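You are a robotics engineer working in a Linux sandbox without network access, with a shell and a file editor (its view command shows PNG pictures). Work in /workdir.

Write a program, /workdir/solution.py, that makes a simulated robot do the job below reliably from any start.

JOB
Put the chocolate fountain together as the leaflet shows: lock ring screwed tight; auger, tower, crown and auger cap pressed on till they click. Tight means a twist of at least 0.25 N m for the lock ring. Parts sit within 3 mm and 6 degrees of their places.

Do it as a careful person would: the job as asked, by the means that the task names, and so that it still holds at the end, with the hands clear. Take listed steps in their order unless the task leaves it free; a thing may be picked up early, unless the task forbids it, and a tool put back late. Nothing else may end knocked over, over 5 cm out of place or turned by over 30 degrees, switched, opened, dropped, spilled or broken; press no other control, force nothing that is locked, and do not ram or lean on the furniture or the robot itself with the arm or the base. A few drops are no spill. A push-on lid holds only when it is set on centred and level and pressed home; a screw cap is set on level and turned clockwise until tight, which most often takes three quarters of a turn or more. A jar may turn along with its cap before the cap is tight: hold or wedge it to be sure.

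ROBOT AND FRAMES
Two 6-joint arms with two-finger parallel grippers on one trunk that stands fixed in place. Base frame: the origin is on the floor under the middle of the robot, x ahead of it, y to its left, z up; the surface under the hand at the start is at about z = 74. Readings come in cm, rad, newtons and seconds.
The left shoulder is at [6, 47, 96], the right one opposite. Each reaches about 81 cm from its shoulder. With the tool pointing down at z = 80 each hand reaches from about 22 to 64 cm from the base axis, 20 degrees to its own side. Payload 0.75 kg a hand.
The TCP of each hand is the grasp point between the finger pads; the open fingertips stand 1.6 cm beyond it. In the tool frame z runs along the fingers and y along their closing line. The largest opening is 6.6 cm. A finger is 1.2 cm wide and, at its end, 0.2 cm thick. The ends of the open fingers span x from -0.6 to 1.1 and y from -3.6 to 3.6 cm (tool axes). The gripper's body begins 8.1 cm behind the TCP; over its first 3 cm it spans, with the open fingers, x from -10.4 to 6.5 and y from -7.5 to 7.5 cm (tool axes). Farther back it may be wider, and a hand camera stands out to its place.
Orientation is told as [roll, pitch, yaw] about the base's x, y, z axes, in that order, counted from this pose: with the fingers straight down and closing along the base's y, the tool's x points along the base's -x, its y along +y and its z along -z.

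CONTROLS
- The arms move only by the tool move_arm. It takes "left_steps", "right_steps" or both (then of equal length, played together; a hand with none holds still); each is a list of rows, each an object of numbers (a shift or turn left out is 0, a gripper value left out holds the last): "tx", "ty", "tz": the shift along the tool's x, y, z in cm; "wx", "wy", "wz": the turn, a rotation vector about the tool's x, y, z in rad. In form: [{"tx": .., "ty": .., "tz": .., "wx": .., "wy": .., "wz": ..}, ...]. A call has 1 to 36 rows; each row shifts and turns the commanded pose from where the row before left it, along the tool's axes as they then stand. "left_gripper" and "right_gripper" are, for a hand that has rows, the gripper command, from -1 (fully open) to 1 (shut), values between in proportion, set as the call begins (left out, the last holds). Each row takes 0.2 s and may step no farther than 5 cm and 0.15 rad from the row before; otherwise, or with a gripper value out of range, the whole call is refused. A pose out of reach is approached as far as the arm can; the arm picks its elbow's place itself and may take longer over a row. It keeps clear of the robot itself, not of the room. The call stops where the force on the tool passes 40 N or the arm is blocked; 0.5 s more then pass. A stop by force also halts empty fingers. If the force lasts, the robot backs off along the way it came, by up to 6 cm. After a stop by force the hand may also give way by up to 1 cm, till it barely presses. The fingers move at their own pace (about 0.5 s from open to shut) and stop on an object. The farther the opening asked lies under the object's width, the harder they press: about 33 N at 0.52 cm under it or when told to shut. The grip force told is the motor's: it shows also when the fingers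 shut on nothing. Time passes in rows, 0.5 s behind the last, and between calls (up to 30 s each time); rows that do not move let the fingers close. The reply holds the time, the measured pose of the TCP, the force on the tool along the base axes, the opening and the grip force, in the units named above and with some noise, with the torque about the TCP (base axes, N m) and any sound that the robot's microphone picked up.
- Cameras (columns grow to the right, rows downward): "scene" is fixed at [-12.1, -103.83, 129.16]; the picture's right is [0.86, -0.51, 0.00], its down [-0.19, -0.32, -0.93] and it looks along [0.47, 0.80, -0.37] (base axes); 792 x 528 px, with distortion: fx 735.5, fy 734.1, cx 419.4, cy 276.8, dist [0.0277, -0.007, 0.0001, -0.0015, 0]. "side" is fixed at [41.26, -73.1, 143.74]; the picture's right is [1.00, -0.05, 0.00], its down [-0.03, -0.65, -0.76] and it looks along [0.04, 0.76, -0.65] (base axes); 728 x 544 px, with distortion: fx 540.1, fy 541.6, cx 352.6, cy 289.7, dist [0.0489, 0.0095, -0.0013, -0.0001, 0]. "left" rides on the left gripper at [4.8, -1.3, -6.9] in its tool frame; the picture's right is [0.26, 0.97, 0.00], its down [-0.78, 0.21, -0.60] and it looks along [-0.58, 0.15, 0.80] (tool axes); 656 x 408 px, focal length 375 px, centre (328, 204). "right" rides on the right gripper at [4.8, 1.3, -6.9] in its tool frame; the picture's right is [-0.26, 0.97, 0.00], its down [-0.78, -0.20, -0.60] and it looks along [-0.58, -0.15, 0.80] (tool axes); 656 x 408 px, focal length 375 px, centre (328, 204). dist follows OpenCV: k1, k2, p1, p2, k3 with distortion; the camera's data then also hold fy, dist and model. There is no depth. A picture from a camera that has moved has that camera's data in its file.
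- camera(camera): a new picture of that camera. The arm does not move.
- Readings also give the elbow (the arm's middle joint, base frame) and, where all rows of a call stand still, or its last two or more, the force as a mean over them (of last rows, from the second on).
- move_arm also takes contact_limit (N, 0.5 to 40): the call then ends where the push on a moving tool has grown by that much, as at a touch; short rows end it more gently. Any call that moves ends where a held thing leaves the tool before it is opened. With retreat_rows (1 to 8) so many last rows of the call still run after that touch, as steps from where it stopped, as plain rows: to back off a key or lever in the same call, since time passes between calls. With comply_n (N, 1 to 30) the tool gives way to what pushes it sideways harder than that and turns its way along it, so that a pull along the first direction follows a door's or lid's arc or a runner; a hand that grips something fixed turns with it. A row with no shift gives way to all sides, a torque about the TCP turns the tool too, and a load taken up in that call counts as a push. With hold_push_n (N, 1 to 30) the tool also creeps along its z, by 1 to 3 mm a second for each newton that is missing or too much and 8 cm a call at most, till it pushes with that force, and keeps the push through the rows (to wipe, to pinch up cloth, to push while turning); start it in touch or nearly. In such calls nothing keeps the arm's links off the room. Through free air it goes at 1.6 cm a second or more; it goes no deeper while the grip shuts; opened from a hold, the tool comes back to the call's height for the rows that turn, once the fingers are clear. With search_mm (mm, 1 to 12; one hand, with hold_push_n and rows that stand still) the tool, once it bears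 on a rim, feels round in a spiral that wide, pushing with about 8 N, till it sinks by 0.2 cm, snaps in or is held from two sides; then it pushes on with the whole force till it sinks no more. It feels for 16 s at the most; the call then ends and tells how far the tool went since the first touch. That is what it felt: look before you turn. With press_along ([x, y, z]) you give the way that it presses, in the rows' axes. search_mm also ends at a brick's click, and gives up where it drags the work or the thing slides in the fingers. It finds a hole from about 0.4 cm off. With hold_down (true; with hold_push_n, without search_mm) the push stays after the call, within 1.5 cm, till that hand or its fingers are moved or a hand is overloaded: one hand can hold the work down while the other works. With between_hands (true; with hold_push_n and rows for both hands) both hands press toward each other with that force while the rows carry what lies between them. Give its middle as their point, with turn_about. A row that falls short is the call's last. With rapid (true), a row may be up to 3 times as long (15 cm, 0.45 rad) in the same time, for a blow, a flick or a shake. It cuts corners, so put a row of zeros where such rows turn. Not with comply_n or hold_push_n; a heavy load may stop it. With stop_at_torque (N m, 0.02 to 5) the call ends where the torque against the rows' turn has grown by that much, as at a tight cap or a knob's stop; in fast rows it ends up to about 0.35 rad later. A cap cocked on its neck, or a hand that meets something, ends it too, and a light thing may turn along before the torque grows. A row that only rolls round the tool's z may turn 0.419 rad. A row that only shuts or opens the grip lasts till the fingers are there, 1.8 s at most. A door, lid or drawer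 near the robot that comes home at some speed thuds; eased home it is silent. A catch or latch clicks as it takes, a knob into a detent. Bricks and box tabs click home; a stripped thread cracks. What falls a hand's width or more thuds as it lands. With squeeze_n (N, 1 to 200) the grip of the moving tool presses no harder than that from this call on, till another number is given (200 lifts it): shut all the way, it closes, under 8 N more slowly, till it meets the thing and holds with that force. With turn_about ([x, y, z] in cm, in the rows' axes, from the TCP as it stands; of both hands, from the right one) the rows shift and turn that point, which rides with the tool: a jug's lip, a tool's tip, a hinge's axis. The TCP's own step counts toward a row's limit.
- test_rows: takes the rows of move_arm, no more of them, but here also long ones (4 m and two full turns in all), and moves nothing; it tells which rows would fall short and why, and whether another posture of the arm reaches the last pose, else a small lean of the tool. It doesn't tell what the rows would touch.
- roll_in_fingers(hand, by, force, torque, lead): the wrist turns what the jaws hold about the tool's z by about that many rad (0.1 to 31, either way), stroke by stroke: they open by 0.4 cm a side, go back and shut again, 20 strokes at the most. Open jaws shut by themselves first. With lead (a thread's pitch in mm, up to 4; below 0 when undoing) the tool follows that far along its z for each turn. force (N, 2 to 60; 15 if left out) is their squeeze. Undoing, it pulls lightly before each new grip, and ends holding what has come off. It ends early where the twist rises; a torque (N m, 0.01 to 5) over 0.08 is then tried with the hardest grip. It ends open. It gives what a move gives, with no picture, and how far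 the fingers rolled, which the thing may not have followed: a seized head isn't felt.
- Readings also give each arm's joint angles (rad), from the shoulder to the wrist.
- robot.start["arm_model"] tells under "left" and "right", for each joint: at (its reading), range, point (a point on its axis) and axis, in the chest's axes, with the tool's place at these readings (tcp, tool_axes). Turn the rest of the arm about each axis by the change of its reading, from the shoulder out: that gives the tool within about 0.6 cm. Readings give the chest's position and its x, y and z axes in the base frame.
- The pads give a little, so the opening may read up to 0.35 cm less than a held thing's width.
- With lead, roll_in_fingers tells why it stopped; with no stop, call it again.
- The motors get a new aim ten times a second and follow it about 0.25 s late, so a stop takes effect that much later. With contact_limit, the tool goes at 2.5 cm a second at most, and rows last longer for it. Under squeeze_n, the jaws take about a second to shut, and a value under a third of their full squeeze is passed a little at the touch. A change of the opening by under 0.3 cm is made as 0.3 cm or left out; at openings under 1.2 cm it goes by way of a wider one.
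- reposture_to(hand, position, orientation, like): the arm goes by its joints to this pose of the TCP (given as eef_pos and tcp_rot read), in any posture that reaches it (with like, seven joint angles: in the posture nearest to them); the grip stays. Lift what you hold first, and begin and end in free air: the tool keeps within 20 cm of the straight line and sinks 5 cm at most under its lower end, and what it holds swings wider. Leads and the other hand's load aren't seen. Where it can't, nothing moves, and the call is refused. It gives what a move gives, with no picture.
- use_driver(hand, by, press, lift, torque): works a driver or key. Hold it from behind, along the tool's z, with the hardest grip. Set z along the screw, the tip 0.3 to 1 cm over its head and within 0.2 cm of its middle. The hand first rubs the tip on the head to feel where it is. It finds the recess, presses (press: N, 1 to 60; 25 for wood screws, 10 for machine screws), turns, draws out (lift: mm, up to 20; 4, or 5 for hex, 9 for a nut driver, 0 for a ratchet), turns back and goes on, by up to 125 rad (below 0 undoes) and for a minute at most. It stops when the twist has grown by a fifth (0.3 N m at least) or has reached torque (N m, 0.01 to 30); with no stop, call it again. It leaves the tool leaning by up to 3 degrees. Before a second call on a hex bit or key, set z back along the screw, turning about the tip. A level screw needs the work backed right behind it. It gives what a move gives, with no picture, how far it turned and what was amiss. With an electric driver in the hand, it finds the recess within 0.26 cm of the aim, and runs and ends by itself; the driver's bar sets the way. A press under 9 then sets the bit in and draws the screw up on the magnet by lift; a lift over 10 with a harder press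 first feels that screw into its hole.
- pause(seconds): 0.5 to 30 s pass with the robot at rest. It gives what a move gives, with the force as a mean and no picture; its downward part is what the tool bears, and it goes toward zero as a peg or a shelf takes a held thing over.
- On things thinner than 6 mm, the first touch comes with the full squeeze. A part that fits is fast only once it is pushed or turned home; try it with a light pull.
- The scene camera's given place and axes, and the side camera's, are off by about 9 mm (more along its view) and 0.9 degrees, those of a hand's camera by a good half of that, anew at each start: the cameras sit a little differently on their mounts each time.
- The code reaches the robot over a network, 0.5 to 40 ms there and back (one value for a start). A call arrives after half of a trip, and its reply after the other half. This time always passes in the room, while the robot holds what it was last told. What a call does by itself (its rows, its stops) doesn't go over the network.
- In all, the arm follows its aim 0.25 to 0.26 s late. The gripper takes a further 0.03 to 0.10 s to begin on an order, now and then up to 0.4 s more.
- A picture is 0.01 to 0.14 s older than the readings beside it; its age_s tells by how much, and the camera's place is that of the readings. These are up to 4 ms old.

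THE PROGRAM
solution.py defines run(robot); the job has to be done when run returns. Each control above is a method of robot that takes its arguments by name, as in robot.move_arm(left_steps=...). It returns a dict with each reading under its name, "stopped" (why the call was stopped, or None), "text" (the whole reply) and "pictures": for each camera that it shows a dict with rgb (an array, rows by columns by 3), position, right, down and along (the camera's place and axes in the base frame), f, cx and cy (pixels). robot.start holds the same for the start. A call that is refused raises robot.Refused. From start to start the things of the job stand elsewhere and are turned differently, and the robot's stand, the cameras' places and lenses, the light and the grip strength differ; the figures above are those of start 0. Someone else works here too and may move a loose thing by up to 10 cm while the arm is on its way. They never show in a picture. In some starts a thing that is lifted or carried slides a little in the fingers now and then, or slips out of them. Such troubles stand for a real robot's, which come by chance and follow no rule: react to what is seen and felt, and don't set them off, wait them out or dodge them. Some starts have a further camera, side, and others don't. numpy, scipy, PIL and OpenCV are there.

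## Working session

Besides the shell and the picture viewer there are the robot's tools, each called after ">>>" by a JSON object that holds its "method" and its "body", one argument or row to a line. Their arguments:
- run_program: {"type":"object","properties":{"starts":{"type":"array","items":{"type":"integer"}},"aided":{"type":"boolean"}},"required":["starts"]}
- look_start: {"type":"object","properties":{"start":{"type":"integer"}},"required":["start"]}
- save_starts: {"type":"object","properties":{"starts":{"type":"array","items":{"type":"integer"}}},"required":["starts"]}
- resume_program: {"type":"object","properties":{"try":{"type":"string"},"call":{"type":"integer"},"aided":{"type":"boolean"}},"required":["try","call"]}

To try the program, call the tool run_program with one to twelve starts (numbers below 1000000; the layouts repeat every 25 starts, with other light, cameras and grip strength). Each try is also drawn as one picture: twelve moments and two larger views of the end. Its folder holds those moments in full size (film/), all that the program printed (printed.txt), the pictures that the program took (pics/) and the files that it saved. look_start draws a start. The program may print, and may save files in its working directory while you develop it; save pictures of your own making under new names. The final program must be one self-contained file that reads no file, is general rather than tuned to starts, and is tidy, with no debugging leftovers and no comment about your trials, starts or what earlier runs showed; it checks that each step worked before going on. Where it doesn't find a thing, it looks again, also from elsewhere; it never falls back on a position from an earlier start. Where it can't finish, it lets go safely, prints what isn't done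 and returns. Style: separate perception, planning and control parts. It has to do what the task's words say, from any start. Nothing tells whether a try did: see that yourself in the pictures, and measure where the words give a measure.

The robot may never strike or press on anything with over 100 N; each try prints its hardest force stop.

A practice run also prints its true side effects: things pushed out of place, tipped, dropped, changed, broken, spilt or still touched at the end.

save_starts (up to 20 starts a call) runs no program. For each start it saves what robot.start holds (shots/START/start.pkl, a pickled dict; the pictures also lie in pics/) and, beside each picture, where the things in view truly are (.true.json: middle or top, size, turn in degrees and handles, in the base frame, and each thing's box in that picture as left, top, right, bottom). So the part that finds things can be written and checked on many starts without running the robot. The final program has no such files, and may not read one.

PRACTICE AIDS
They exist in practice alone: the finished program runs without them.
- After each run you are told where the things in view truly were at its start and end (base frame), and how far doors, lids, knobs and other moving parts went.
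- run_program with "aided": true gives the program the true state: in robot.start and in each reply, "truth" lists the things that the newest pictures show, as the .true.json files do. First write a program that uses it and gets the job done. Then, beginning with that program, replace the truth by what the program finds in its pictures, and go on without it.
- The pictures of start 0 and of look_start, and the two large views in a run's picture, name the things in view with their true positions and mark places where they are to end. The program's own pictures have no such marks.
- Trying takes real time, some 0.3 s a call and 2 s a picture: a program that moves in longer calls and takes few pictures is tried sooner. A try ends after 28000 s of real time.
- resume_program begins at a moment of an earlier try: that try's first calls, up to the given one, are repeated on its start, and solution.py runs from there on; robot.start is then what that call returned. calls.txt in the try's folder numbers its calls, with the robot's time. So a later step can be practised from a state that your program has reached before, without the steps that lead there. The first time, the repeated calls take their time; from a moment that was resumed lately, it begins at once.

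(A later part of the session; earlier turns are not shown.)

```bash
cd /workdir && mkdir -p dev && cat > dev/overview.py <<'E'
import json, glob, pickle, numpy as np, cv2
for s in range(12):
    d=pickle.load(open(f'shots/{s}/start.pkl','rb'))
    t=json.load(open(f'shots/{s}/pics/000_scene.true.json'))['things']
    print('start',s, list(d['pictures']), d['left_eef_pos'], d['right_eef_pos'], d['chest position'], d['chest axes'][0], d['arm_model']['left']['point'][1], d['arm_model']['right']['point'][1])
    for x in t: print('   ',x['name'].ljust(16),x['centre'],x['size'],x['yaw'],x['tilt'],x['foot_top_z'])
ims=[cv2.resize(cv2.imread(f'shots/{s}/pics/000_scene.png'),(660,440)) for s in range(12)]
for k in range(2):
    cv2.imwrite(f'dev/ov{k}.png',np.vstack([np.hstack(ims[6*k+2*i:6*k+2*i+2]) for i in range(3)]))
E
python3 dev/overview.py
```

```text
start 0 ['scene', 'right', 'left', 'side'] [37.43, 18.54, 99.86] [33.51, -10.87, 104.29] [0.0, -0.01, 96.0] [1.0, 0.0004, 0.0] [6.0, 47.0, 0.0] [6.0, -47.0, 0.0]
    fountain base    [46.5, 5.0, 79.0] [15.0, 15.0, 10.0] -90.0 0 [74.0, 84.0]
    fountain basin   [39.7, 26.5, 76.0] [17.6, 17.3, 4.0] -85.0 0 [74.0, 78.0]
    sealing ring     [65.2, 22.1, 74.4] [4.6, 4.6, 0.8] 129.0 0 [74.0, 74.8]
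    large tier       [36.8, -15.9, 75.8] [13.6, 13.3, 3.5] 98.0 0 [74.0, 77.5]
    medium tier      [52.9, -12.1, 75.5] [10.7, 10.5, 3.1] -83.0 0 [74.0, 77.1]
    small tier       [33.9, -33.1, 75.3] [8.0, 7.8, 2.7] -45.0 0 [74.0, 76.7]
    lock ring        [47.6, 48.0, 74.7] [5.0, 5.0, 1.4] -170.0 0 [74.0, 75.4]
    auger            [61.3, 36.9, 82.8] [1.9, 1.9, 16.6] 74.0 0 [74.5, 91.1]
    fountain tower   [46.5, -34.2, 76.2] [4.9, 4.9, 13.5] -166.0 96 [73.1, 79.3]
    fountain crown   [65.4, -32.5, 75.3] [5.4, 5.4, 2.6] -178.0 0 [74.0, 76.6]
    auger cap        [53.7, 20.4, 74.9] [2.5, 2.5, 1.8] 37.0 0 [74.0, 75.8]
    auger block      [61.3, 36.9, 74.9] [6.0, 6.0, 1.8] -106.0 0 [74.0, 75.8]
start 1 ['scene', 'right', 'left', 'side'] [33.38, 25.24, 102.92] [34.09, -8.73, 100.95] [0.01, -0.03, 95.99] [1.0, 0.0, 0.0] [6.0, 47.0, 0.0] [6.0, -47.0, 0.0]
    fountain base    [34.7, 3.9, 79.0] [15.0, 15.0, 10.0] -29.0 0 [74.0, 84.0]
    fountain basin   [36.3, 26.0, 76.0] [17.6, 17.3, 4.0] 172.0 0 [74.0, 78.0]
    sealing ring     [62.3, 9.8, 74.4] [4.6, 4.6, 0.8] 117.0 0 [74.0, 74.8]
    large tier       [33.8, -17.9, 75.8] [13.6, 13.3, 3.5] 97.0 0 [74.0, 77.5]
    medium tier      [58.3, -13.4, 75.5] [10.7, 10.5, 3.1] 66.0 0 [74.0, 77.1]
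    small tier       [39.9, -36.0, 75.3] [8.0, 7.8, 2.7] 72.0 0 [74.0, 76.7]
    lock ring        [72.8, 30.7, 74.7] [5.0, 5.0, 1.4] 33.0 0 [74.0, 75.4]
    auger            [51.5, 33.3, 82.8] [1.9, 1.9, 16.6] 93.0 0 [74.5, 91.1]
    fountain tower   [49.5, -22.1, 76.2] [4.9, 4.9, 13.5] 157.0 96 [72.6, 79.7]
    fountain crown   [51.6, 1.3, 75.3] [5.4, 5.4, 2.6] -87.0 0 [74.0, 76.6]
    auger cap        [59.9, 42.9, 74.9] [2.5, 2.5, 1.8] -64.0 0 [74.0, 75.8]
    auger block      [51.5, 33.3, 74.9] [6.0, 6.0, 1.8] -87.0 0 [74.0, 75.8]
start 2 ['scene', 'right', 'left', 'side'] [36.6, 20.1, 101.26] [26.98, -10.39, 107.89] [-0.01, 0.0, 95.98] [1.0, 0.0004, 0.0] [6.0, 47.0, 0.0] [6.0, -47.0, 0.0]
    fountain base    [50.9, 5.9, 79.0] [15.0, 15.0, 10.0] -73.0 0 [74.0, 84.0]
    fountain basin   [35.6, 42.9, 76.0] [17.6, 17.3, 4.0] 106.0 0 [74.0, 78.0]
    sealing ring     [61.5, 29.4, 74.4] [4.6, 4.6, 0.8] 16.0 0 [74.0, 74.8]
    large tier       [32.0, -18.6, 75.8] [13.6, 13.3, 3.5] -5.0 0 [74.0, 77.5]
    medium tier      [49.9, -22.0, 75.5] [10.7, 10.5, 3.1] 55.0 0 [74.0, 77.1]
    small tier       [33.7, -32.8, 75.3] [8.0, 7.8, 2.7] -150.0 0 [74.0, 76.7]
    lock ring        [51.9, 30.4, 74.7] [5.0, 5.0, 1.4] 143.0 0 [74.0, 75.4]
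    auger            [51.2, 41.9, 82.8] [1.9, 1.9, 16.6] 85.0 0 [74.5, 91.1]
    fountain tower   [64.9, -39.4, 76.2] [4.9, 4.9, 13.5] 144.0 96 [73.1, 79.3]
    fountain crown   [34.0, 5.7, 75.3] [5.4, 5.4, 2.6] 24.0 0 [74.0, 76.6]
    auger cap        [48.4, 20.0, 74.9] [2.5, 2.5, 1.8] 36.0 0 [74.0, 75.8]
    auger block      [51.2, 41.9, 74.9] [6.0, 6.0, 1.8] -95.0 0 [74.0, 75.8]
start 3 ['scene', 'right', 'left', 'side'] [42.13, 34.07, 105.15] [28.68, -2.18, 104.69] [0.0, 0.01, 96.0] [1.0, 0.0, 0.0] [6.0, 47.0, 0.0] [6.0, -47.0, 0.0]
    fountain base    [46.3, 9.4, 79.0] [15.0, 15.0, 10.0] -84.0 0 [74.0, 84.0]
    fountain basin   [38.5, 28.0, 76.0] [17.6, 17.3, 4.0] 90.0 0 [74.0, 78.0]
    sealing ring     [59.3, 38.1, 74.4] [4.6, 4.6, 0.8] -131.0 0 [74.0, 74.8]
    large tier       [37.8, -15.6, 75.8] [13.6, 13.3, 3.5] 70.0 0 [74.0, 77.5]
    medium tier      [55.7, -8.1, 75.5] [10.7, 10.5, 3.1] 0.0 0 [74.0, 77.1]
    small tier       [36.9, -30.9, 75.3] [8.0, 7.8, 2.7] -16.0 0 [74.0, 76.7]
    lock ring        [59.0, 24.4, 74.7] [5.0, 5.0, 1.4] 101.0 0 [74.0, 75.4]
    auger            [39.4, 45.1, 82.8] [1.9, 1.9, 16.6] 72.0 0 [74.5, 91.1]
    fountain tower   [50.5, -30.5, 76.2] [4.9, 4.9, 13.5] -176.0 96 [73.1, 79.3]
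    fountain crown   [72.3, -21.2, 75.3] [5.4, 5.4, 2.6] 43.0 0 [74.0, 76.6]
    auger cap        [48.1, 50.3, 74.9] [2.5, 2.5, 1.8] 69.0 0 [74.0, 75.8]
    auger block      [39.4, 45.1, 74.9] [6.0, 6.0, 1.8] -108.0 0 [74.0, 75.8]
start 4 ['scene', 'right', 'left', 'side'] [32.01, 15.23, 105.84] [33.82, -9.89, 99.86] [-0.01, 0.0, 96.0] [1.0, 0.0, 0.0] [6.0, 47.0, 0.0] [6.0, -47.0, 0.0]
    fountain base    [38.0, 5.5, 79.0] [15.0, 15.0, 10.0] -49.0 0 [74.0, 84.0]
    fountain basin   [36.9, 29.4, 76.0] [17.6, 17.3, 4.0] 87.0 0 [74.0, 78.0]
    sealing ring     [69.3, 25.7, 74.4] [4.6, 4.6, 0.8] 39.0 0 [74.0, 74.8]
    large tier       [36.4, -14.0, 75.8] [13.6, 13.3, 3.5] 88.0 0 [74.0, 77.5]
    medium tier      [59.8, -7.2, 75.5] [10.7, 10.5, 3.1] 95.0 0 [74.0, 77.1]
    small tier       [48.5, -27.4, 75.3] [8.0, 7.8, 2.7] 11.0 0 [74.0, 76.7]
    lock ring        [63.0, 7.7, 74.7] [5.0, 5.0, 1.4] 53.0 0 [74.0, 75.4]
    auger            [55.4, 42.5, 82.8] [1.9, 1.9, 16.6] 70.0 0 [74.5, 91.1]
    fountain tower   [62.1, -32.7, 76.2] [4.9, 4.9, 13.5] -73.0 96 [73.1, 79.3]
    fountain crown   [35.0, -26.8, 75.3] [5.4, 5.4, 2.6] 60.0 0 [74.0, 76.6]
    auger cap        [53.0, 24.3, 74.9] [2.5, 2.5, 1.8] 31.0 0 [74.0, 75.8]
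    basket slat      [43.5, -45.7, 76.4] [22.1, 0.6, 3.6] 0.0 0 [74.6, 78.2]
start 5 ['scene', 'right', 'left', 'side'] [43.78, 38.64, 104.05] [28.7, 0.93, 103.27] [0.01, 0.0, 95.99] [1.0, 0.0004, 0.0] [6.0, 47.0, 0.0] [6.0, -47.0, 0.0]
    fountain base    [38.4, 12.5, 79.0] [15.0, 15.0, 10.0] 105.0 0 [74.0, 84.0]
    fountain basin   [36.8, 37.6, 76.0] [17.6, 17.3, 4.0] 99.0 0 [74.0, 78.0]
    sealing ring     [48.9, 58.2, 74.4] [4.6, 4.6, 0.8] 177.0 0 [74.0, 74.8]
    large tier       [37.0, -8.2, 75.8] [13.6, 13.3, 3.5] 97.0 0 [74.0, 77.5]
    medium tier      [60.1, -13.6, 75.5] [10.7, 10.5, 3.1] -48.0 0 [74.0, 77.1]
    small tier       [32.2, -31.9, 75.3] [8.0, 7.8, 2.7] -102.0 0 [74.0, 76.7]
    lock ring        [31.0, 53.0, 74.7] [5.0, 5.0, 1.4] -132.0 0 [74.0, 75.4]
    auger            [52.5, 39.9, 82.8] [1.9, 1.9, 16.6] 53.0 0 [74.5, 91.1]
    fountain tower   [54.5, -33.7, 76.2] [4.9, 4.9, 13.5] 3.0 96 [73.1, 79.3]
    fountain crown   [34.7, -21.5, 75.3] [5.4, 5.4, 2.6] -105.0 0 [74.0, 76.6]
    auger cap        [50.5, 51.1, 74.9] [2.5, 2.5, 1.8] 17.0 0 [74.0, 75.8]
    auger block      [52.5, 39.9, 74.9] [6.0, 6.0, 1.8] -127.0 0 [74.0, 75.8]
    fountain leaflet [73.9, 20.8, 87.3] [42.0, 19.3, 26.5] -81.0 0 [74.0, 100.5]
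start 6 ['scene', 'right', 'left', 'side'] [40.89, 28.86, 102.11] [34.06, -9.08, 103.35] [0.01, -0.02, 95.99] [1.0, 0.0004, 0.0] [6.0, 47.0, 0.0] [6.0, -47.0, 0.0]
    fountain base    [47.0, 7.0, 79.0] [15.0, 15.0, 10.0] -136.0 0 [74.0, 84.0]
    fountain basin   [36.9, 31.9, 76.0] [17.6, 17.3, 4.0] 83.0 0 [74.0, 78.0]
    sealing ring     [71.8, 35.3, 74.4] [4.6, 4.6, 0.8] -30.0 0 [74.0, 74.8]
    large tier       [30.8, -19.3, 75.8] [13.6, 13.3, 3.5] 10.0 0 [74.0, 77.5]
    medium tier      [58.1, -12.6, 75.5] [10.7, 10.5, 3.1] -3.0 0 [74.0, 77.1]
    small tier       [31.9, -35.5, 75.3] [8.0, 7.8, 2.7] 80.0 0 [74.0, 76.7]
    lock ring        [52.5, 23.9, 74.7] [5.0, 5.0, 1.4] -146.0 0 [74.0, 75.4]
    auger            [52.8, 45.7, 82.8] [1.9, 1.9, 16.6] 80.0 0 [74.5, 91.1]
    fountain tower   [49.1, -33.0, 76.2] [4.9, 4.9, 13.5] 28.0 96 [73.1, 79.3]
    fountain crown   [62.8, -26.1, 75.3] [5.4, 5.4, 2.6] 66.0 0 [74.0, 76.6]
    auger cap        [61.7, 35.2, 74.9] [2.5, 2.5, 1.8] 45.0 0 [74.0, 75.8]
    auger block      [52.8, 45.7, 74.9] [6.0, 6.0, 1.8] -100.0 0 [74.0, 75.8]
start 7 ['scene', 'right', 'left', 'side'] [38.93, 24.28, 102.04] [33.19, -11.78, 97.83] [0.02, 0.01, 96.01] [1.0, 0.0004, 0.0] [6.0, 47.0, 0.0] [6.0, -47.0, 0.0]
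    fountain base    [42.2, 5.5, 79.0] [15.0, 15.0, 10.0] 175.0 0 [74.0, 84.0]
    fountain basin   [37.9, 26.1, 76.0] [17.6, 17.3, 4.0] 92.0 0 [74.0, 78.0]
    sealing ring     [56.7, 9.6, 74.4] [4.6, 4.6, 0.8] -48.0 0 [74.0, 74.8]
    large tier       [36.4, -17.0, 75.8] [13.6, 13.3, 3.5] 62.0 0 [74.0, 77.5]
    medium tier      [54.3, -15.0, 75.5] [10.7, 10.5, 3.1] -18.0 0 [74.0, 77.1]
    small tier       [68.7, -25.0, 75.3] [8.0, 7.8, 2.7] 151.0 0 [74.0, 76.7]
    lock ring        [35.3, 41.1, 74.7] [5.0, 5.0, 1.4] -176.0 0 [74.0, 75.4]
    auger            [46.9, 45.0, 82.8] [1.9, 1.9, 16.6] 64.0 0 [74.5, 91.1]
    fountain tower   [39.8, -38.6, 76.2] [4.9, 4.9, 13.5] 7.0 96 [73.1, 79.3]
    fountain crown   [56.4, -0.2, 75.3] [5.4, 5.4, 2.6] -61.0 0 [74.0, 76.6]
    auger cap        [59.9, 40.4, 74.9] [2.5, 2.5, 1.8] -166.0 0 [74.0, 75.8]
    auger block      [46.9, 45.0, 74.9] [6.0, 6.0, 1.8] -116.0 0 [74.0, 75.8]
    basket slat      [43.5, -45.7, 76.4] [22.1, 0.6, 3.6] 0.0 0 [74.6, 78.2]
    basket slat      [43.5, -48.9, 76.4] [22.1, 0.6, 3.6] 0.0 0 [74.6, 78.2]
start 8 ['scene', 'right', 'left', 'side'] [33.46, 11.45, 97.82] [33.5, -10.91, 97.78] [0.01, -0.01, 95.99] [1.0, 0.0004, 0.0] [6.0, 47.0, 0.0] [6.0, -47.0, 0.0]
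    fountain base    [52.5, 6.1, 79.0] [15.0, 15.0, 10.0] 165.0 0 [74.0, 84.0]
    fountain basin   [35.7, 43.6, 76.0] [17.6, 17.3, 4.0] 105.0 0 [74.0, 78.0]
    sealing ring     [32.7, 0.6, 74.4] [4.6, 4.6, 0.8] 149.0 0 [74.0, 74.8]
    large tier       [36.9, -13.6, 75.8] [13.6, 13.3, 3.5] 177.0 0 [74.0, 77.5]
    medium tier      [54.4, -13.8, 75.5] [10.7, 10.5, 3.1] 35.0 0 [74.0, 77.1]
    small tier       [32.8, -30.6, 75.3] [8.0, 7.8, 2.7] -126.0 0 [74.0, 76.7]
    lock ring        [38.0, 9.9, 74.7] [5.0, 5.0, 1.4] 28.0 0 [74.0, 75.4]
    auger            [51.0, 40.6, 82.8] [1.9, 1.9, 16.6] 88.0 0 [74.5, 91.1]
    fountain tower   [65.4, -32.3, 76.2] [4.9, 4.9, 13.5] -47.0 96 [73.1, 79.3]
    fountain crown   [49.3, -27.0, 75.3] [5.4, 5.4, 2.6] -134.0 0 [74.0, 76.6]
    auger cap        [55.8, 26.1, 74.9] [2.5, 2.5, 1.8] -54.0 0 [74.0, 75.8]
    auger block      [51.0, 40.6, 74.9] [6.0, 6.0, 1.8] -92.0 0 [74.0, 75.8]
    basket slat      [43.5, -45.7, 76.4] [22.1, 0.6, 3.6] 0.0 0 [74.6, 78.2]
    basket slat      [43.5, -48.9, 76.4] [22.1, 0.6, 3.6] 0.0 0 [74.6, 78.2]
start 9 ['scene', 'right', 'left', 'side'] [39.18, 24.06, 103.83] [33.68, -10.19, 100.57] [0.0, 0.0, 95.99] [1.0, 0.0, 0.0] [6.0, 47.0, 0.0] [6.0, -47.0, 0.0]
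    fountain base    [37.4, 6.7, 79.0] [15.0, 15.0, 10.0] 160.0 0 [74.0, 84.0]
    fountain basin   [37.1, 28.0, 76.0] [17.6, 17.3, 4.0] 86.0 0 [74.0, 78.0]
    sealing ring     [53.6, 18.4, 74.4] [4.6, 4.6, 0.8] -156.0 0 [74.0, 74.8]
    large tier       [35.3, -15.9, 75.8] [13.6, 13.3, 3.5] 78.0 0 [74.0, 77.5]
    medium tier      [55.3, 0.2, 75.5] [10.7, 10.5, 3.1] 1.0 0 [74.0, 77.1]
    small tier       [36.4, -37.3, 75.3] [8.0, 7.8, 2.7] 94.0 0 [74.0, 76.7]
    lock ring        [69.5, 30.5, 74.7] [5.0, 5.0, 1.4] 72.0 0 [74.0, 75.4]
    auger            [61.9, 40.8, 82.8] [1.9, 1.9, 16.6] 77.0 0 [74.5, 91.1]
    fountain tower   [58.5, -35.8, 76.2] [4.9, 4.9, 13.5] 15.0 96 [73.1, 79.3]
    fountain crown   [55.6, -21.7, 75.3] [5.4, 5.4, 2.6] -104.0 0 [74.0, 76.6]
    auger cap        [43.7, 47.9, 74.9] [2.5, 2.5, 1.8] 20.0 0 [74.0, 75.8]
    auger block      [61.9, 40.8, 74.9] [6.0, 6.0, 1.8] -103.0 0 [74.0, 75.8]
    basket slat      [43.5, -45.7, 76.4] [22.1, 0.6, 3.6] 0.0 0 [74.6, 78.2]
start 10 ['scene', 'right', 'left', 'side'] [33.07, 12.48, 97.89] [31.42, -16.22, 107.41] [0.0, -0.01, 96.0] [1.0, 0.0004, 0.0] [6.0, 47.0, 0.0] [6.0, -47.0, 0.0]
    fountain base    [35.3, 7.7, 79.0] [15.0, 15.0, 10.0] 136.0 0 [74.0, 84.0]
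    fountain basin   [36.5, 31.8, 76.0] [17.6, 17.3, 4.0] 179.0 0 [74.0, 78.0]
    sealing ring     [51.1, 14.2, 74.4] [4.6, 4.6, 0.8] -135.0 0 [74.0, 74.8]
    large tier       [35.2, -13.4, 75.8] [13.6, 13.3, 3.5] 96.0 0 [74.0, 77.5]
    medium tier      [56.6, -10.5, 75.5] [10.7, 10.5, 3.1] 174.0 0 [74.0, 77.1]
    small tier       [36.4, -35.0, 75.3] [8.0, 7.8, 2.7] -137.0 0 [74.0, 76.7]
    lock ring        [53.5, 3.5, 74.7] [5.0, 5.0, 1.4] -149.0 0 [74.0, 75.4]
    auger            [55.4, 39.4, 82.8] [1.9, 1.9, 16.6] 90.0 0 [74.5, 91.1]
    fountain tower   [55.1, -34.1, 76.2] [4.9, 4.9, 13.5] 78.0 96 [73.1, 79.3]
    fountain crown   [67.5, -26.4, 75.3] [5.4, 5.4, 2.6] -133.0 0 [74.0, 76.6]
    auger cap        [60.1, 12.0, 74.9] [2.5, 2.5, 1.8] -177.0 0 [74.0, 75.8]
    auger block      [55.4, 39.4, 74.9] [6.0, 6.0, 1.8] -90.0 0 [74.0, 75.8]
    basket slat      [43.5, -45.7, 76.4] [22.1, 0.6, 3.6] 0.0 0 [74.6, 78.2]
start 11 ['scene', 'right', 'left', 'side'] [36.43, 20.42, 101.11] [38.91, -14.7, 97.82] [-0.01, -0.0, 96.0] [1.0, 0.0, 0.0] [6.0, 47.0, 0.0] [6.0, -47.0, 0.0]
    fountain base    [53.0, 0.8, 79.0] [15.0, 15.0, 10.0] 2.0 0 [74.0, 84.0]
    fountain basin   [36.6, 33.7, 76.0] [17.6, 17.3, 4.0] -174.0 0 [74.0, 78.0]
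    sealing ring     [32.3, 14.4, 74.4] [4.6, 4.6, 0.8] 178.0 0 [74.0, 74.8]
    large tier       [34.7, 1.6, 75.8] [13.6, 13.3, 3.5] 82.0 0 [74.0, 77.5]
    medium tier      [50.6, -16.2, 75.5] [10.7, 10.5, 3.1] -70.0 0 [74.0, 77.1]
    small tier       [42.7, -34.5, 75.3] [8.0, 7.8, 2.7] 161.0 0 [74.0, 76.7]
    lock ring        [51.2, 26.1, 74.7] [5.0, 5.0, 1.4] -26.0 0 [74.0, 75.4]
    auger            [53.2, 34.3, 82.8] [1.9, 1.9, 16.6] 86.0 0 [74.5, 91.1]
    fountain tower   [36.0, -20.9, 76.2] [4.9, 4.9, 13.5] -112.0 96 [73.1, 79.3]
    fountain crown   [59.0, -31.8, 75.3] [5.4, 5.4, 2.6] 166.0 0 [74.0, 76.6]
    auger cap        [53.9, 12.0, 74.9] [2.5, 2.5, 1.8] -154.0 0 [74.0, 75.8]
    auger block      [53.2, 34.3, 74.9] [6.0, 6.0, 1.8] -94.0 0 [74.0, 75.8]
    basket slat      [43.5, -45.7, 76.4] [22.1, 0.6, 3.6] 0.0 0 [74.6, 78.2]
    fountain leaflet [74.2, -1.0, 87.3] [42.0, 19.3, 26.5] -94.0 0 [74.0, 100.5]
    basket slat      [43.5, -48.9, 76.4] [22.1, 0.6, 3.6] 0.0 0 [74.6, 78.2]
    slat block       [43.5, -50.5, 74.9] [14.0, 12.0, 1.8] -90.0 0 [74.0, 75.8]
```

View /workdir/dev/ov0.png

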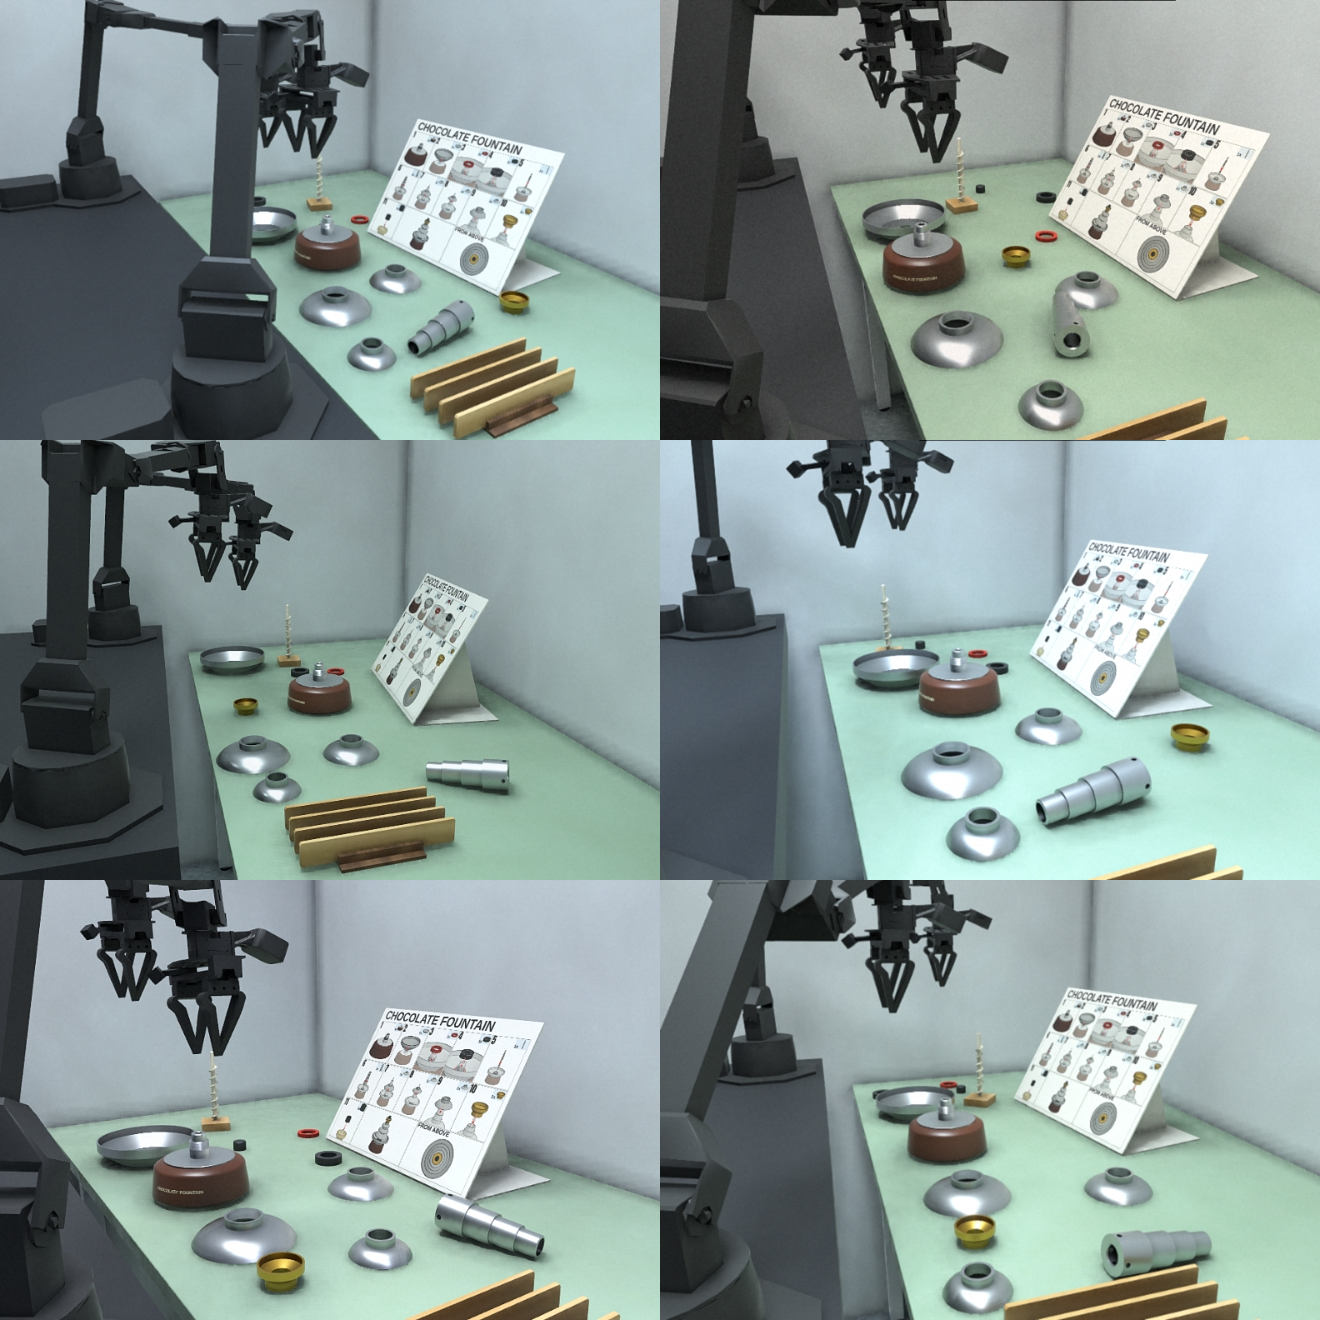

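View /workdir/dev/ov1.png

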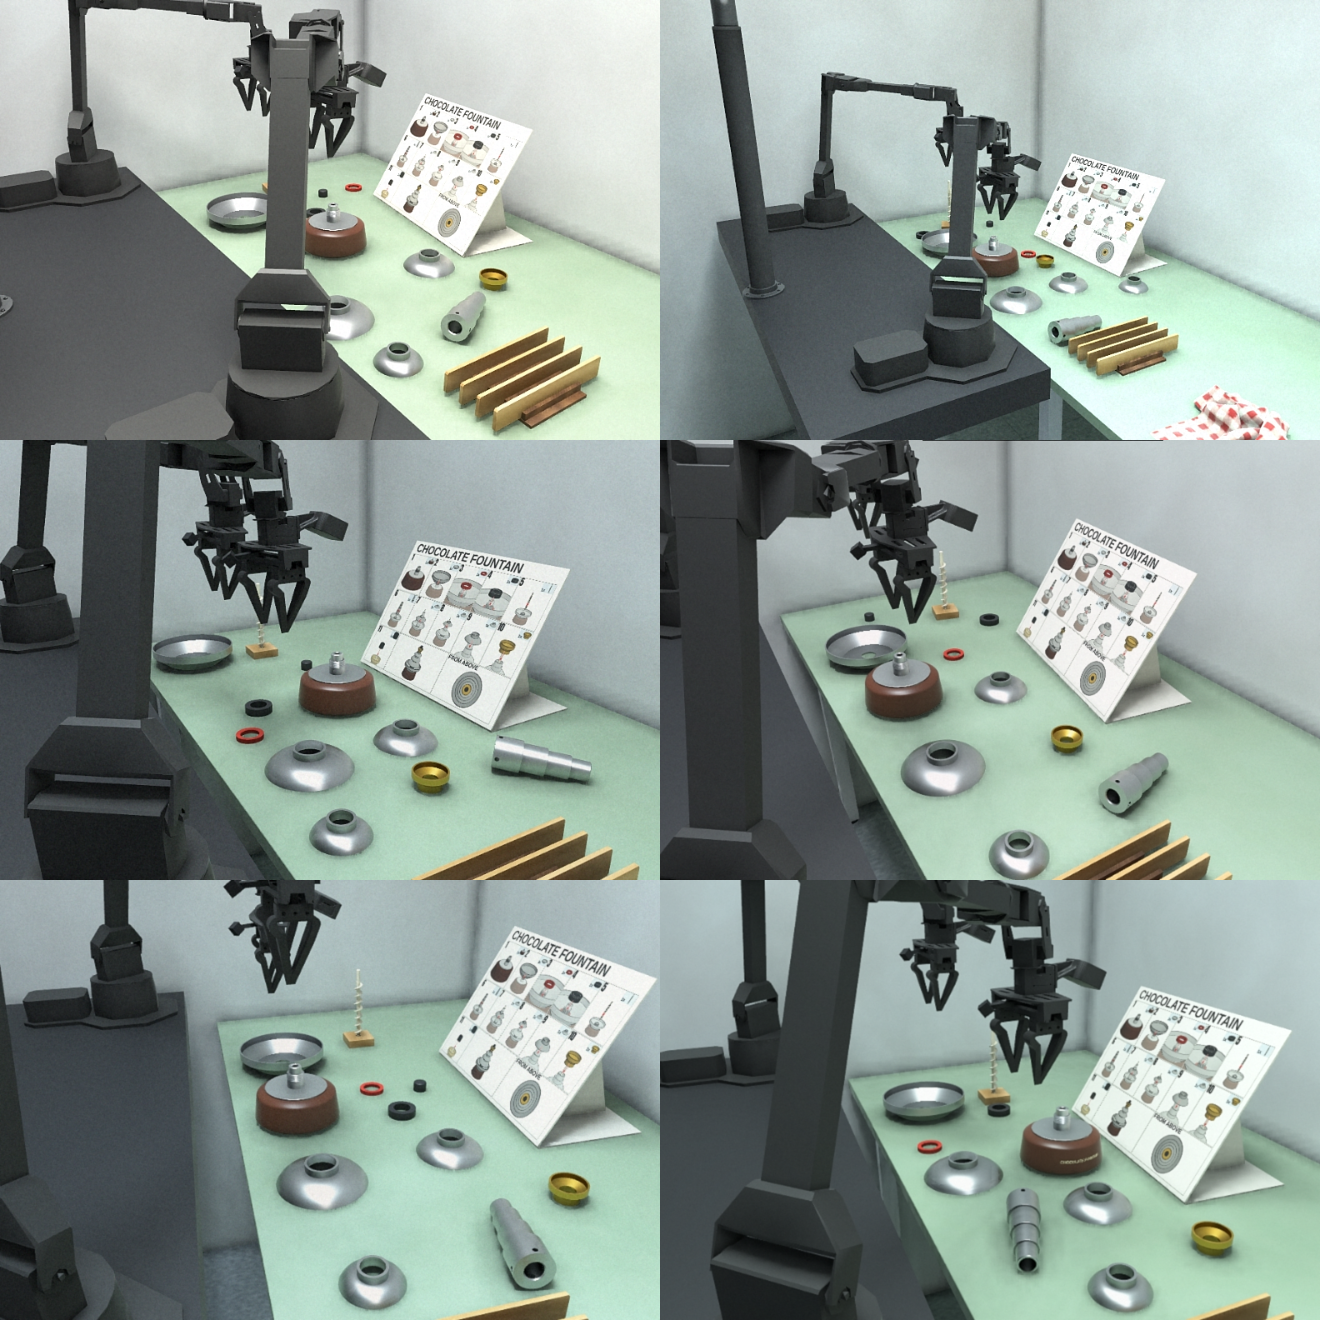

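```bash
cd /workdir && cat > dev/kit.py <<'E'
import numpy as np, pickle, time
from scipy.spatial.transform import Rotation as Rot
R0=np.diag([-1.,1.,-1.])
def rpy2R(r): return Rot.from_euler('xyz',r).as_matrix()@R0
def R2rpy(R): return Rot.from_matrix(R@R0).as_euler('xyz')
def expm(w): return Rot.from_rotvec(w).as_matrix()
def logm(R): return Rot.from_matrix(R).as_rotvec()
def unit(v): v=np.asarray(v,float); return v/np.linalg.norm(v)
def pose(r,h): return np.array(r[h+'_eef_pos'],float), rpy2R(r[h+'_tcp_rot'])
def rows_between(p0,Ra,p1,Rb,step=3.0,turn=0.12,n=None):
    w=logm(Ra.T@Rb)
    n=n or int(max(1,np.ceil(np.linalg.norm(p1-p0)/step),np.ceil(np.linalg.norm(w)/turn)))
    rows=[];R=Ra
    for i in range(n):
        t=R.T@((p1-p0)/n); rows.append(dict(tx=t[0],ty=t[1],tz=t[2],wx=w[0]/n,wy=w[1]/n,wz=w[2]/n)); R=R@expm(w/n)
    return [{k:float(v) for k,v in r.items()} for r in rows]
def tilted(az,tilt,roll=0.):
    return expm([0,0,np.radians(az)])@expm([0,-np.radians(tilt),0])@R0@expm([0,0,np.radians(roll)])
CAMP={'left':np.array([4.8,-1.3,-6.9]),'right':np.array([4.8,1.3,-6.9])}
CAMA={'left':unit([-.58,.15,.8]),'right':unit([-.58,-.15,.8])}
class Kit:
    def __init__(s,robot):
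        s.r=robot; s.last=robot.start; s.cmd={h:pose(robot.start,h) for h in('left','right')}; s.log=[('start',None,robot.start)]
    def rec(s,name,args,r):
        s.last=r; s.log.append((name,dict(args=args,cmd={h:(s.cmd[h][0].copy(),s.cmd[h][1].copy()) for h in s.cmd}),{k:v for k,v in r.items()})); return r
    def go(s,h,p,R,step=3.0,turn=0.12,pad=0,**kw):
        p=np.array(p,float); rows=rows_between(*s.cmd[h],p,R,step,turn)+[{}]*pad
        s.cmd[h]=(p,R)
        for i in range(0,len(rows),36):
            r=s.r.move_arm(**{h+'_steps':rows[i:i+36]},**kw); s.rec('move',dict(h=h,**kw),r)
            if r['stopped']: print('STOP',r['stopped']); break
        pm,Rm=pose(r,h)
        print(f"t={r['t']} {h} cmd {np.round(p,2)} err {np.round(pm-p,2)} rot {np.round(np.degrees(logm(Rm@R.T)),2)} F {r[h+'_contact_force']} w {r[h+'_width']}")
        return r
    def cam(s,c,tag=''):
        r=s.r.camera(camera=c); return s.rec('camera',dict(c=c,tag=tag),r)
    def look(s,h,target,dist,az,tilt,roll=0.,tag=''):
        R=tilted(az,tilt,roll); p=np.array(target)-dist*(R@CAMA[h])-R@CAMP[h]
        s.go(h,p,R); return s.cam(h,tag)
    def save(s,name='log.pkl'): pickle.dump(s.log,open(name,'wb'))
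E
cat > dev/e1.py <<'E'
def run(robot):
    k=Kit(robot)
    print([a for a in dir(robot) if not a.startswith('_')])
    p,R=k.cmd['right']
    r=k.go('right',p+[0,-15,5],R); print(r['text']); print(list(r), list(r['pictures']))
    r=k.go('right',p+[0,-15,5],R,pad=3); print(r['text'])
    k.go('right',p+[0,-30,5],R); k.go('right',p+[0,-15,5],R);k.go('right',p+[0,-30,5],R)
    k.go('left',[42,18,104],tilted(-10,20))
    for tgt,d in [((71,3,88),30),((73.5,14,92),19),((73.5,6,92),19),((70,14,84),19),((70,5,84),19)]:
        r=k.look('left',tgt,d,-15,28)
    print(r['text'])
    k.go('left',[40,25,104],tilted(-10,20))
    k.go('right',[45,-20,104],tilted(10,20))
    for tgt,d in [((73,-2,92),19),((72.5,-10,92),19),((69,-10,84),19),((69,-2,84),19)]:
        r=k.look('right',tgt,d,15,28)
    k.cam('scene')
    k.save()
E
cat dev/kit.py dev/e1.py > solution.py
```

```text
(no output)
```

>>> {"method": "run_program", "body": {
  "starts": [0],
  "aided": true
}}

```text
start 0: the program ran to its end; ended at 27 s after 27 calls; force stops 0; side effects: none; picture: runs/003_start0/film.png
truly, at the start (base frame, cm): fountain base middle [46.5, 5.0, 79.0], turned -90.0 degrees; fountain basin middle [39.7, 26.5, 76.0], turned -85.0 degrees; sealing ring middle [65.2, 22.1, 74.4], turned 129.0 degrees; large tier middle [36.8, -15.9, 75.8], turned 98.0 degrees; medium tier middle [52.9, -12.1, 75.5], turned -83.0 degrees; small tier middle [33.9, -33.1, 75.3], turned -45.0 degrees; lock ring middle [47.6, 48.0, 74.7], turned -170.0 degrees; auger middle [61.3, 36.9, 82.8], turned 74.0 degrees; fountain tower middle [46.5, -34.2, 76.2], turned -166.0 degrees; fountain crown middle [65.4, -32.5, 75.3], turned -178.0 degrees; auger cap middle [53.7, 20.4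, 74.9], turned 37.0 degrees; auger block middle [61.3, 36.9, 74.9], turned -106.0 degrees
truly, at the end (base frame, cm): fountain base middle [46.5, 5.0, 79.0], turned -90.0 degrees; fountain basin middle [39.7, 26.5, 76.0], turned -85.0 degrees; sealing ring middle [65.2, 22.1, 74.4], turned 129.0 degrees; large tier middle [36.8, -15.9, 75.8], turned 98.0 degrees; medium tier middle [52.9, -12.1, 75.5], turned -83.0 degrees; small tier middle [33.9, -33.1, 75.3], turned -45.0 degrees; lock ring middle [47.6, 48.0, 74.7], turned -170.0 degrees; auger middle [61.3, 36.9, 82.8], turned 74.0 degrees; fountain tower middle [46.5, -34.2, 76.2], turned -166.0 degrees; fountain crown middle [65.4, -32.5, 75.3], turned -178.0 degrees; auger cap middle [53.7, 20.4, 74.9], turned 37.0 degrees; fountain leaflet middle [73.8, -5.9, 87.3], turned -85.0 degrees; auger block middle [61.3, 36.9, 74.9], turned -106.0 degrees; basket slat middle [43.5, -45.7, 76.4], turned 0.0 degrees; basket slat middle [43.5, -48.9, 76.4], turned 0.0 degrees
8] w 6.61
t: 3.1
left_eef_pos: [37.39, 18.56, 99.86]
left_tcp_rot: [0.016, 0.019, -0.002]
left_contact_force: [-1.7, 2.0, -1.7]
left_mean force: [-1.73, 1.65, -1.08]
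left_wrist_torque: [-0.11, -0.02, -0.02]
left_width: 6.61
left_finger_force: 0.1
left_joint angles: [0.735, 0.248, 0.0, 1.45, 0.002, 1.47, 0.733]
left_elbow: [15.71, 38.21, 123.6]
right_eef_pos: [33.91, -25.65, 108.96]
right_tcp_rot: [-0.012, 0.016, 0.005]
right_contact_force: [6.1, 5.1, 2.8]
right_mean force: [5.47, 4.8, 2.98]
right_wrist_torque: [0.02, -0.11, -0.1]
right_width: 6.61
right_finger_force: 0.0
right_joint angles: [0.653, -0.01, 0.0, 1.485, 0.002, 1.688, 0.648]
right_elbow: [10.51, -43.61, 126.08]
right joints allow a turn about the tool's z of: [2.269, -3.665]
chest position: [0.0, -0.01, 96.0]
chest axes: [[1.0, 0.0, 0.0], [0.0, 1.0, 0.0], [0.0, 0.0, 1.0]]
t=4.7 right cmd [ 33.51 -40.87 109.29] err [ 0.15  0.32 -0.02] rot [ 0.97  0.12 -0.07] F [5.9, 2.4, 2.9] w 6.61
t=6.2 right cmd [ 33.51 -25.87 109.29] err [-0.11 -0.67 -0.09] rot [0.46 0.17 0.11] F [-4.4, -4.6, -4.7] w 6.61
t=7.7 right cmd [ 33.51 -40.87 109.29] err [ 0.02 -0.02 -0.3 ] rot [ 0.86  0.29 -0.07] F [4.8, 1.7, 3.0] w 6.61
t=9.0 left cmd [ 42.  18. 104.] err [ 0.2   0.09 -0.52] rot [0.36 0.81 0.68] F [6.3, -5.1, 2.4] w 6.61
t=10.8 left cmd [51.66  4.87 97.19] err [ 0.05  0.42 -0.23] rot [0.38 0.65 0.61] F [-7.6, 8.4, -2.1] w 6.61
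t=12.5 left cmd [64.02 14.93 96.41] err [ 0.15  0.12 -0.17] rot [0.06 0.62 0.22] F [-10.6, 6.5, -1.8] w 6.61
t=13.4 left cmd [64.02  6.93 96.41] err [0.38 7.51 0.07] rot [-0.32  0.18  0.32] F [0.2, 0.5, 0.8] w 6.61
t=15.0 left cmd [60.52 14.93 88.41] err [ 0.06  7.13 -1.26] rot [0.36 1.55 0.08] F [9.2, -5.0, -3.4] w 6.61
t=16.2 left cmd [60.52  5.93 88.41] err [-0.29  7.35 -0.25] rot [ 0.06  0.62 -0.24] F [-8.9, 6.7, 0.2] w 6.61
taken
t=18.9 left cmd [ 40.  25. 104.] err [-0.09  6.95 -0.13] rot [-0.48  0.09  0.14] F [5.0, -3.4, 1.8] w 6.61
t=21.4 right cmd [ 45. -20. 104.] err [-0.09 -0.26 -0.21] rot [0.12 0.55 0.16] F [-3.4, -2.9, -0.5] w 6.61
t=23.4 right cmd [63.52 -2.93 96.41] err [-5.75 -5.68  1.85] rot [-1.    3.57 -1.99] F [-2.9, -4.0, -0.2] w 6.61
t=24.7 right cmd [ 63.02 -10.93  96.41] err [-5.86 -5.12  1.26] rot [-0.67  3.53 -1.72] F [11.4, 7.4, 0.5] w 6.61
t=25.9 right cmd [ 59.52 -10.93  88.41] err [-6.08 -5.5   1.45] rot [-0.81  3.62 -1.66] F [9.3, 6.3, -1.8] w 6.61
t=27.0 right cmd [59.52 -2.93 88.41] err [-6.31 -5.66  2.4 ] rot [-0.49  2.99 -1.41] F [-8.3, -7.6, 0.0] w 6.61
```

```bash
cd /workdir && ls -R runs/003_start0 | head -60; cat runs/003_start0/calls.txt; head -c 2500 runs/003_start0/printed.txt; ls
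```

```text
runs/003_start0:
calls.txt
film
film.png
log.pkl
pics
printed.txt
solution.py

runs/003_start0/film:
00_0s.png
01_6s.png
02_6s.png
03_13s.png
04_13s.png
05_19s.png
06_19s.png
07_25s.png
08_25s.png
09_27s.png
10_27s.png
11_27s.png

runs/003_start0/pics:
000_left.json
000_left.png
000_right.json
000_right.png
000_scene.json
000_scene.png
000_side.json
000_side.png
009_left.json
009_left.png
012_left.json
012_left.png
014_left.json
014_left.png
016_left.json
016_left.png
018_left.json
018_left.png
023_right.json
023_right.png
026_right.json
026_right.png
028_right.json
028_right.png
030_right.json
030_right.png
031_scene.json
031_scene.png
1 1.8 s move_arm
2 3.1 s move_arm
3 4.7 s move_arm
4 6.2 s move_arm
5 7.7 s move_arm
6 9.0 s move_arm
7 10.8 s move_arm
8 10.8 s camera
9 12.5 s move_arm
10 12.6 s camera
11 13.4 s move_arm
12 13.4 s camera
13 15.0 s move_arm
14 15.0 s camera
15 16.2 s move_arm
16 16.2 s camera
17 18.9 s move_arm
18 21.4 s move_arm
19 23.4 s move_arm
20 23.4 s camera
21 24.7 s move_arm
22 24.7 s camera
23 25.9 s move_arm
24 25.9 s camera
25 27.0 s move_arm
26 27.1 s camera
27 27.1 s camera
['Refused', 'start']
t=1.8 right cmd [ 33.51 -25.87 109.29] err [ 0.42  0.23 -0.3 ] rot [ 0.52  0.12 -0.12] F [6.0, 4.8, 3.3] w 6.61
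t: 1.8
left_eef_pos: [37.39, 18.56, 99.86]
left_tcp_rot: [0.016, 0.019, -0.002]
left_contact_force: [-1.0, 2.2, -1.0]
left_wrist_torque: [-0.1, -0.03, -0.03]
left_width: 6.61
left_finger_force: 0.1
left_joint angles: [0.735, 0.248, 0.0, 1.45, 0.002, 1.47, 0.733]
left_elbow: [15.71, 38.21, 123.6]
right_eef_pos: [33.93, -25.64, 108.99]
right_tcp_rot: [-0.01, 0.016, 0.003]
right_contact_force: [6.0, 4.8, 3.3]
right_wrist_torque: [0.03, -0.06, -0.09]
right_width: 6.61
right_finger_force: 0.0
right_joint angles: [0.653, -0.01, 0.0, 1.484, 0.002, 1.688, 0.648]
right_elbow: [10.51, -43.61, 126.08]
right joints allow a turn about the tool's z of: [2.269, -3.665]
chest position: [0.0, -0.01, 96.0]
chest axes: [[1.0, 0.0, 0.0], [0.0, 1.0, 0.0], [0.0, 0.0, 1.0]]
['stopped', 'text', 't', 'left_eef_pos', 'left_tcp_rot', 'left_contact_force', 'left_wrist_torque', 'left_width', 'left_finger_force', 'left_joint angles', 'left_elbow', 'right_eef_pos', 'right_tcp_rot', 'right_contact_force', 'right_wrist_torque', 'right_width', 'right_finger_force', 'right_joint angles', 'right_elbow', "right joints allow a turn about the tool's z of", 'chest position', 'chest axes', 'truth', 'pictures'] []
t=3.1 right cmd [ 33.51 -25.87 109.29] err [ 0.4   0.22 -0.33] rot [ 0.4   0.12 -0.01] F [6.1, 5.1, 2.8] w 6.61
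t: 3.1
left_eef_pos: [37.39, 18.56, 99.86]
left_tcp_rot: [0.016, 0.019, -0.002]
left_contact_force: [-1.7, 2.0, -1.7]
left_mean force: [-1.73, 1.65, -1.08]
left_wrist_torque: [-0.11, -0.02, -0.02]
left_width: 6.61
left_finger_force: 0.1
left_joint angles: [0.735, 0.248, 0.0, 1.45, 0.002, 1.47, 0.733]
left_elbow: [15.71, 38.21, 123.6]
right_eef_pos: [33.91, -25.65, 108.96]
right_tcp_rot: [-0.012, 0.016, 0.005]
right_contact_force: [6.1, 5.1, 2.8]
right_mean force: [5.47, 4.8, 2.98]
right_wrist_torque: [0.02, -0.11, -0.1]
right_width: 6.61
right_finger_force: 0.0
right_joint angles: [0.653, -0.01, 0.0, 1.485, 0.002, 1.688, 0.648]
right_elbow: [10.51, -43.61, 126.08]
right joints allow a turn about the tool's z of: [2.269, -3.665]
chest position: [0.0, -0.01, 96.0]
chest axes: [[1.0, 0.0, 0.0], [0.0, 1.0, 0.0], [0.0, 0.0, 1.0]]
t=4.7 right cmd [ 33.51 -40.87 109.29] err [ 0.15  0.32 -0.02] rot [ 0.97  0.12 -0.07] F [5.9, 2.4, 2.9] w 6.61
t=6.2 right cmd [ 33.51 -25.87 109.29] err [-0.11 -0.67 -0.09] rot [0.46 0.17 0.11] F [-4.4, -4.6, -4.7] w 6.61
t=dev
pics
runs
shots
solution.py
start0
```

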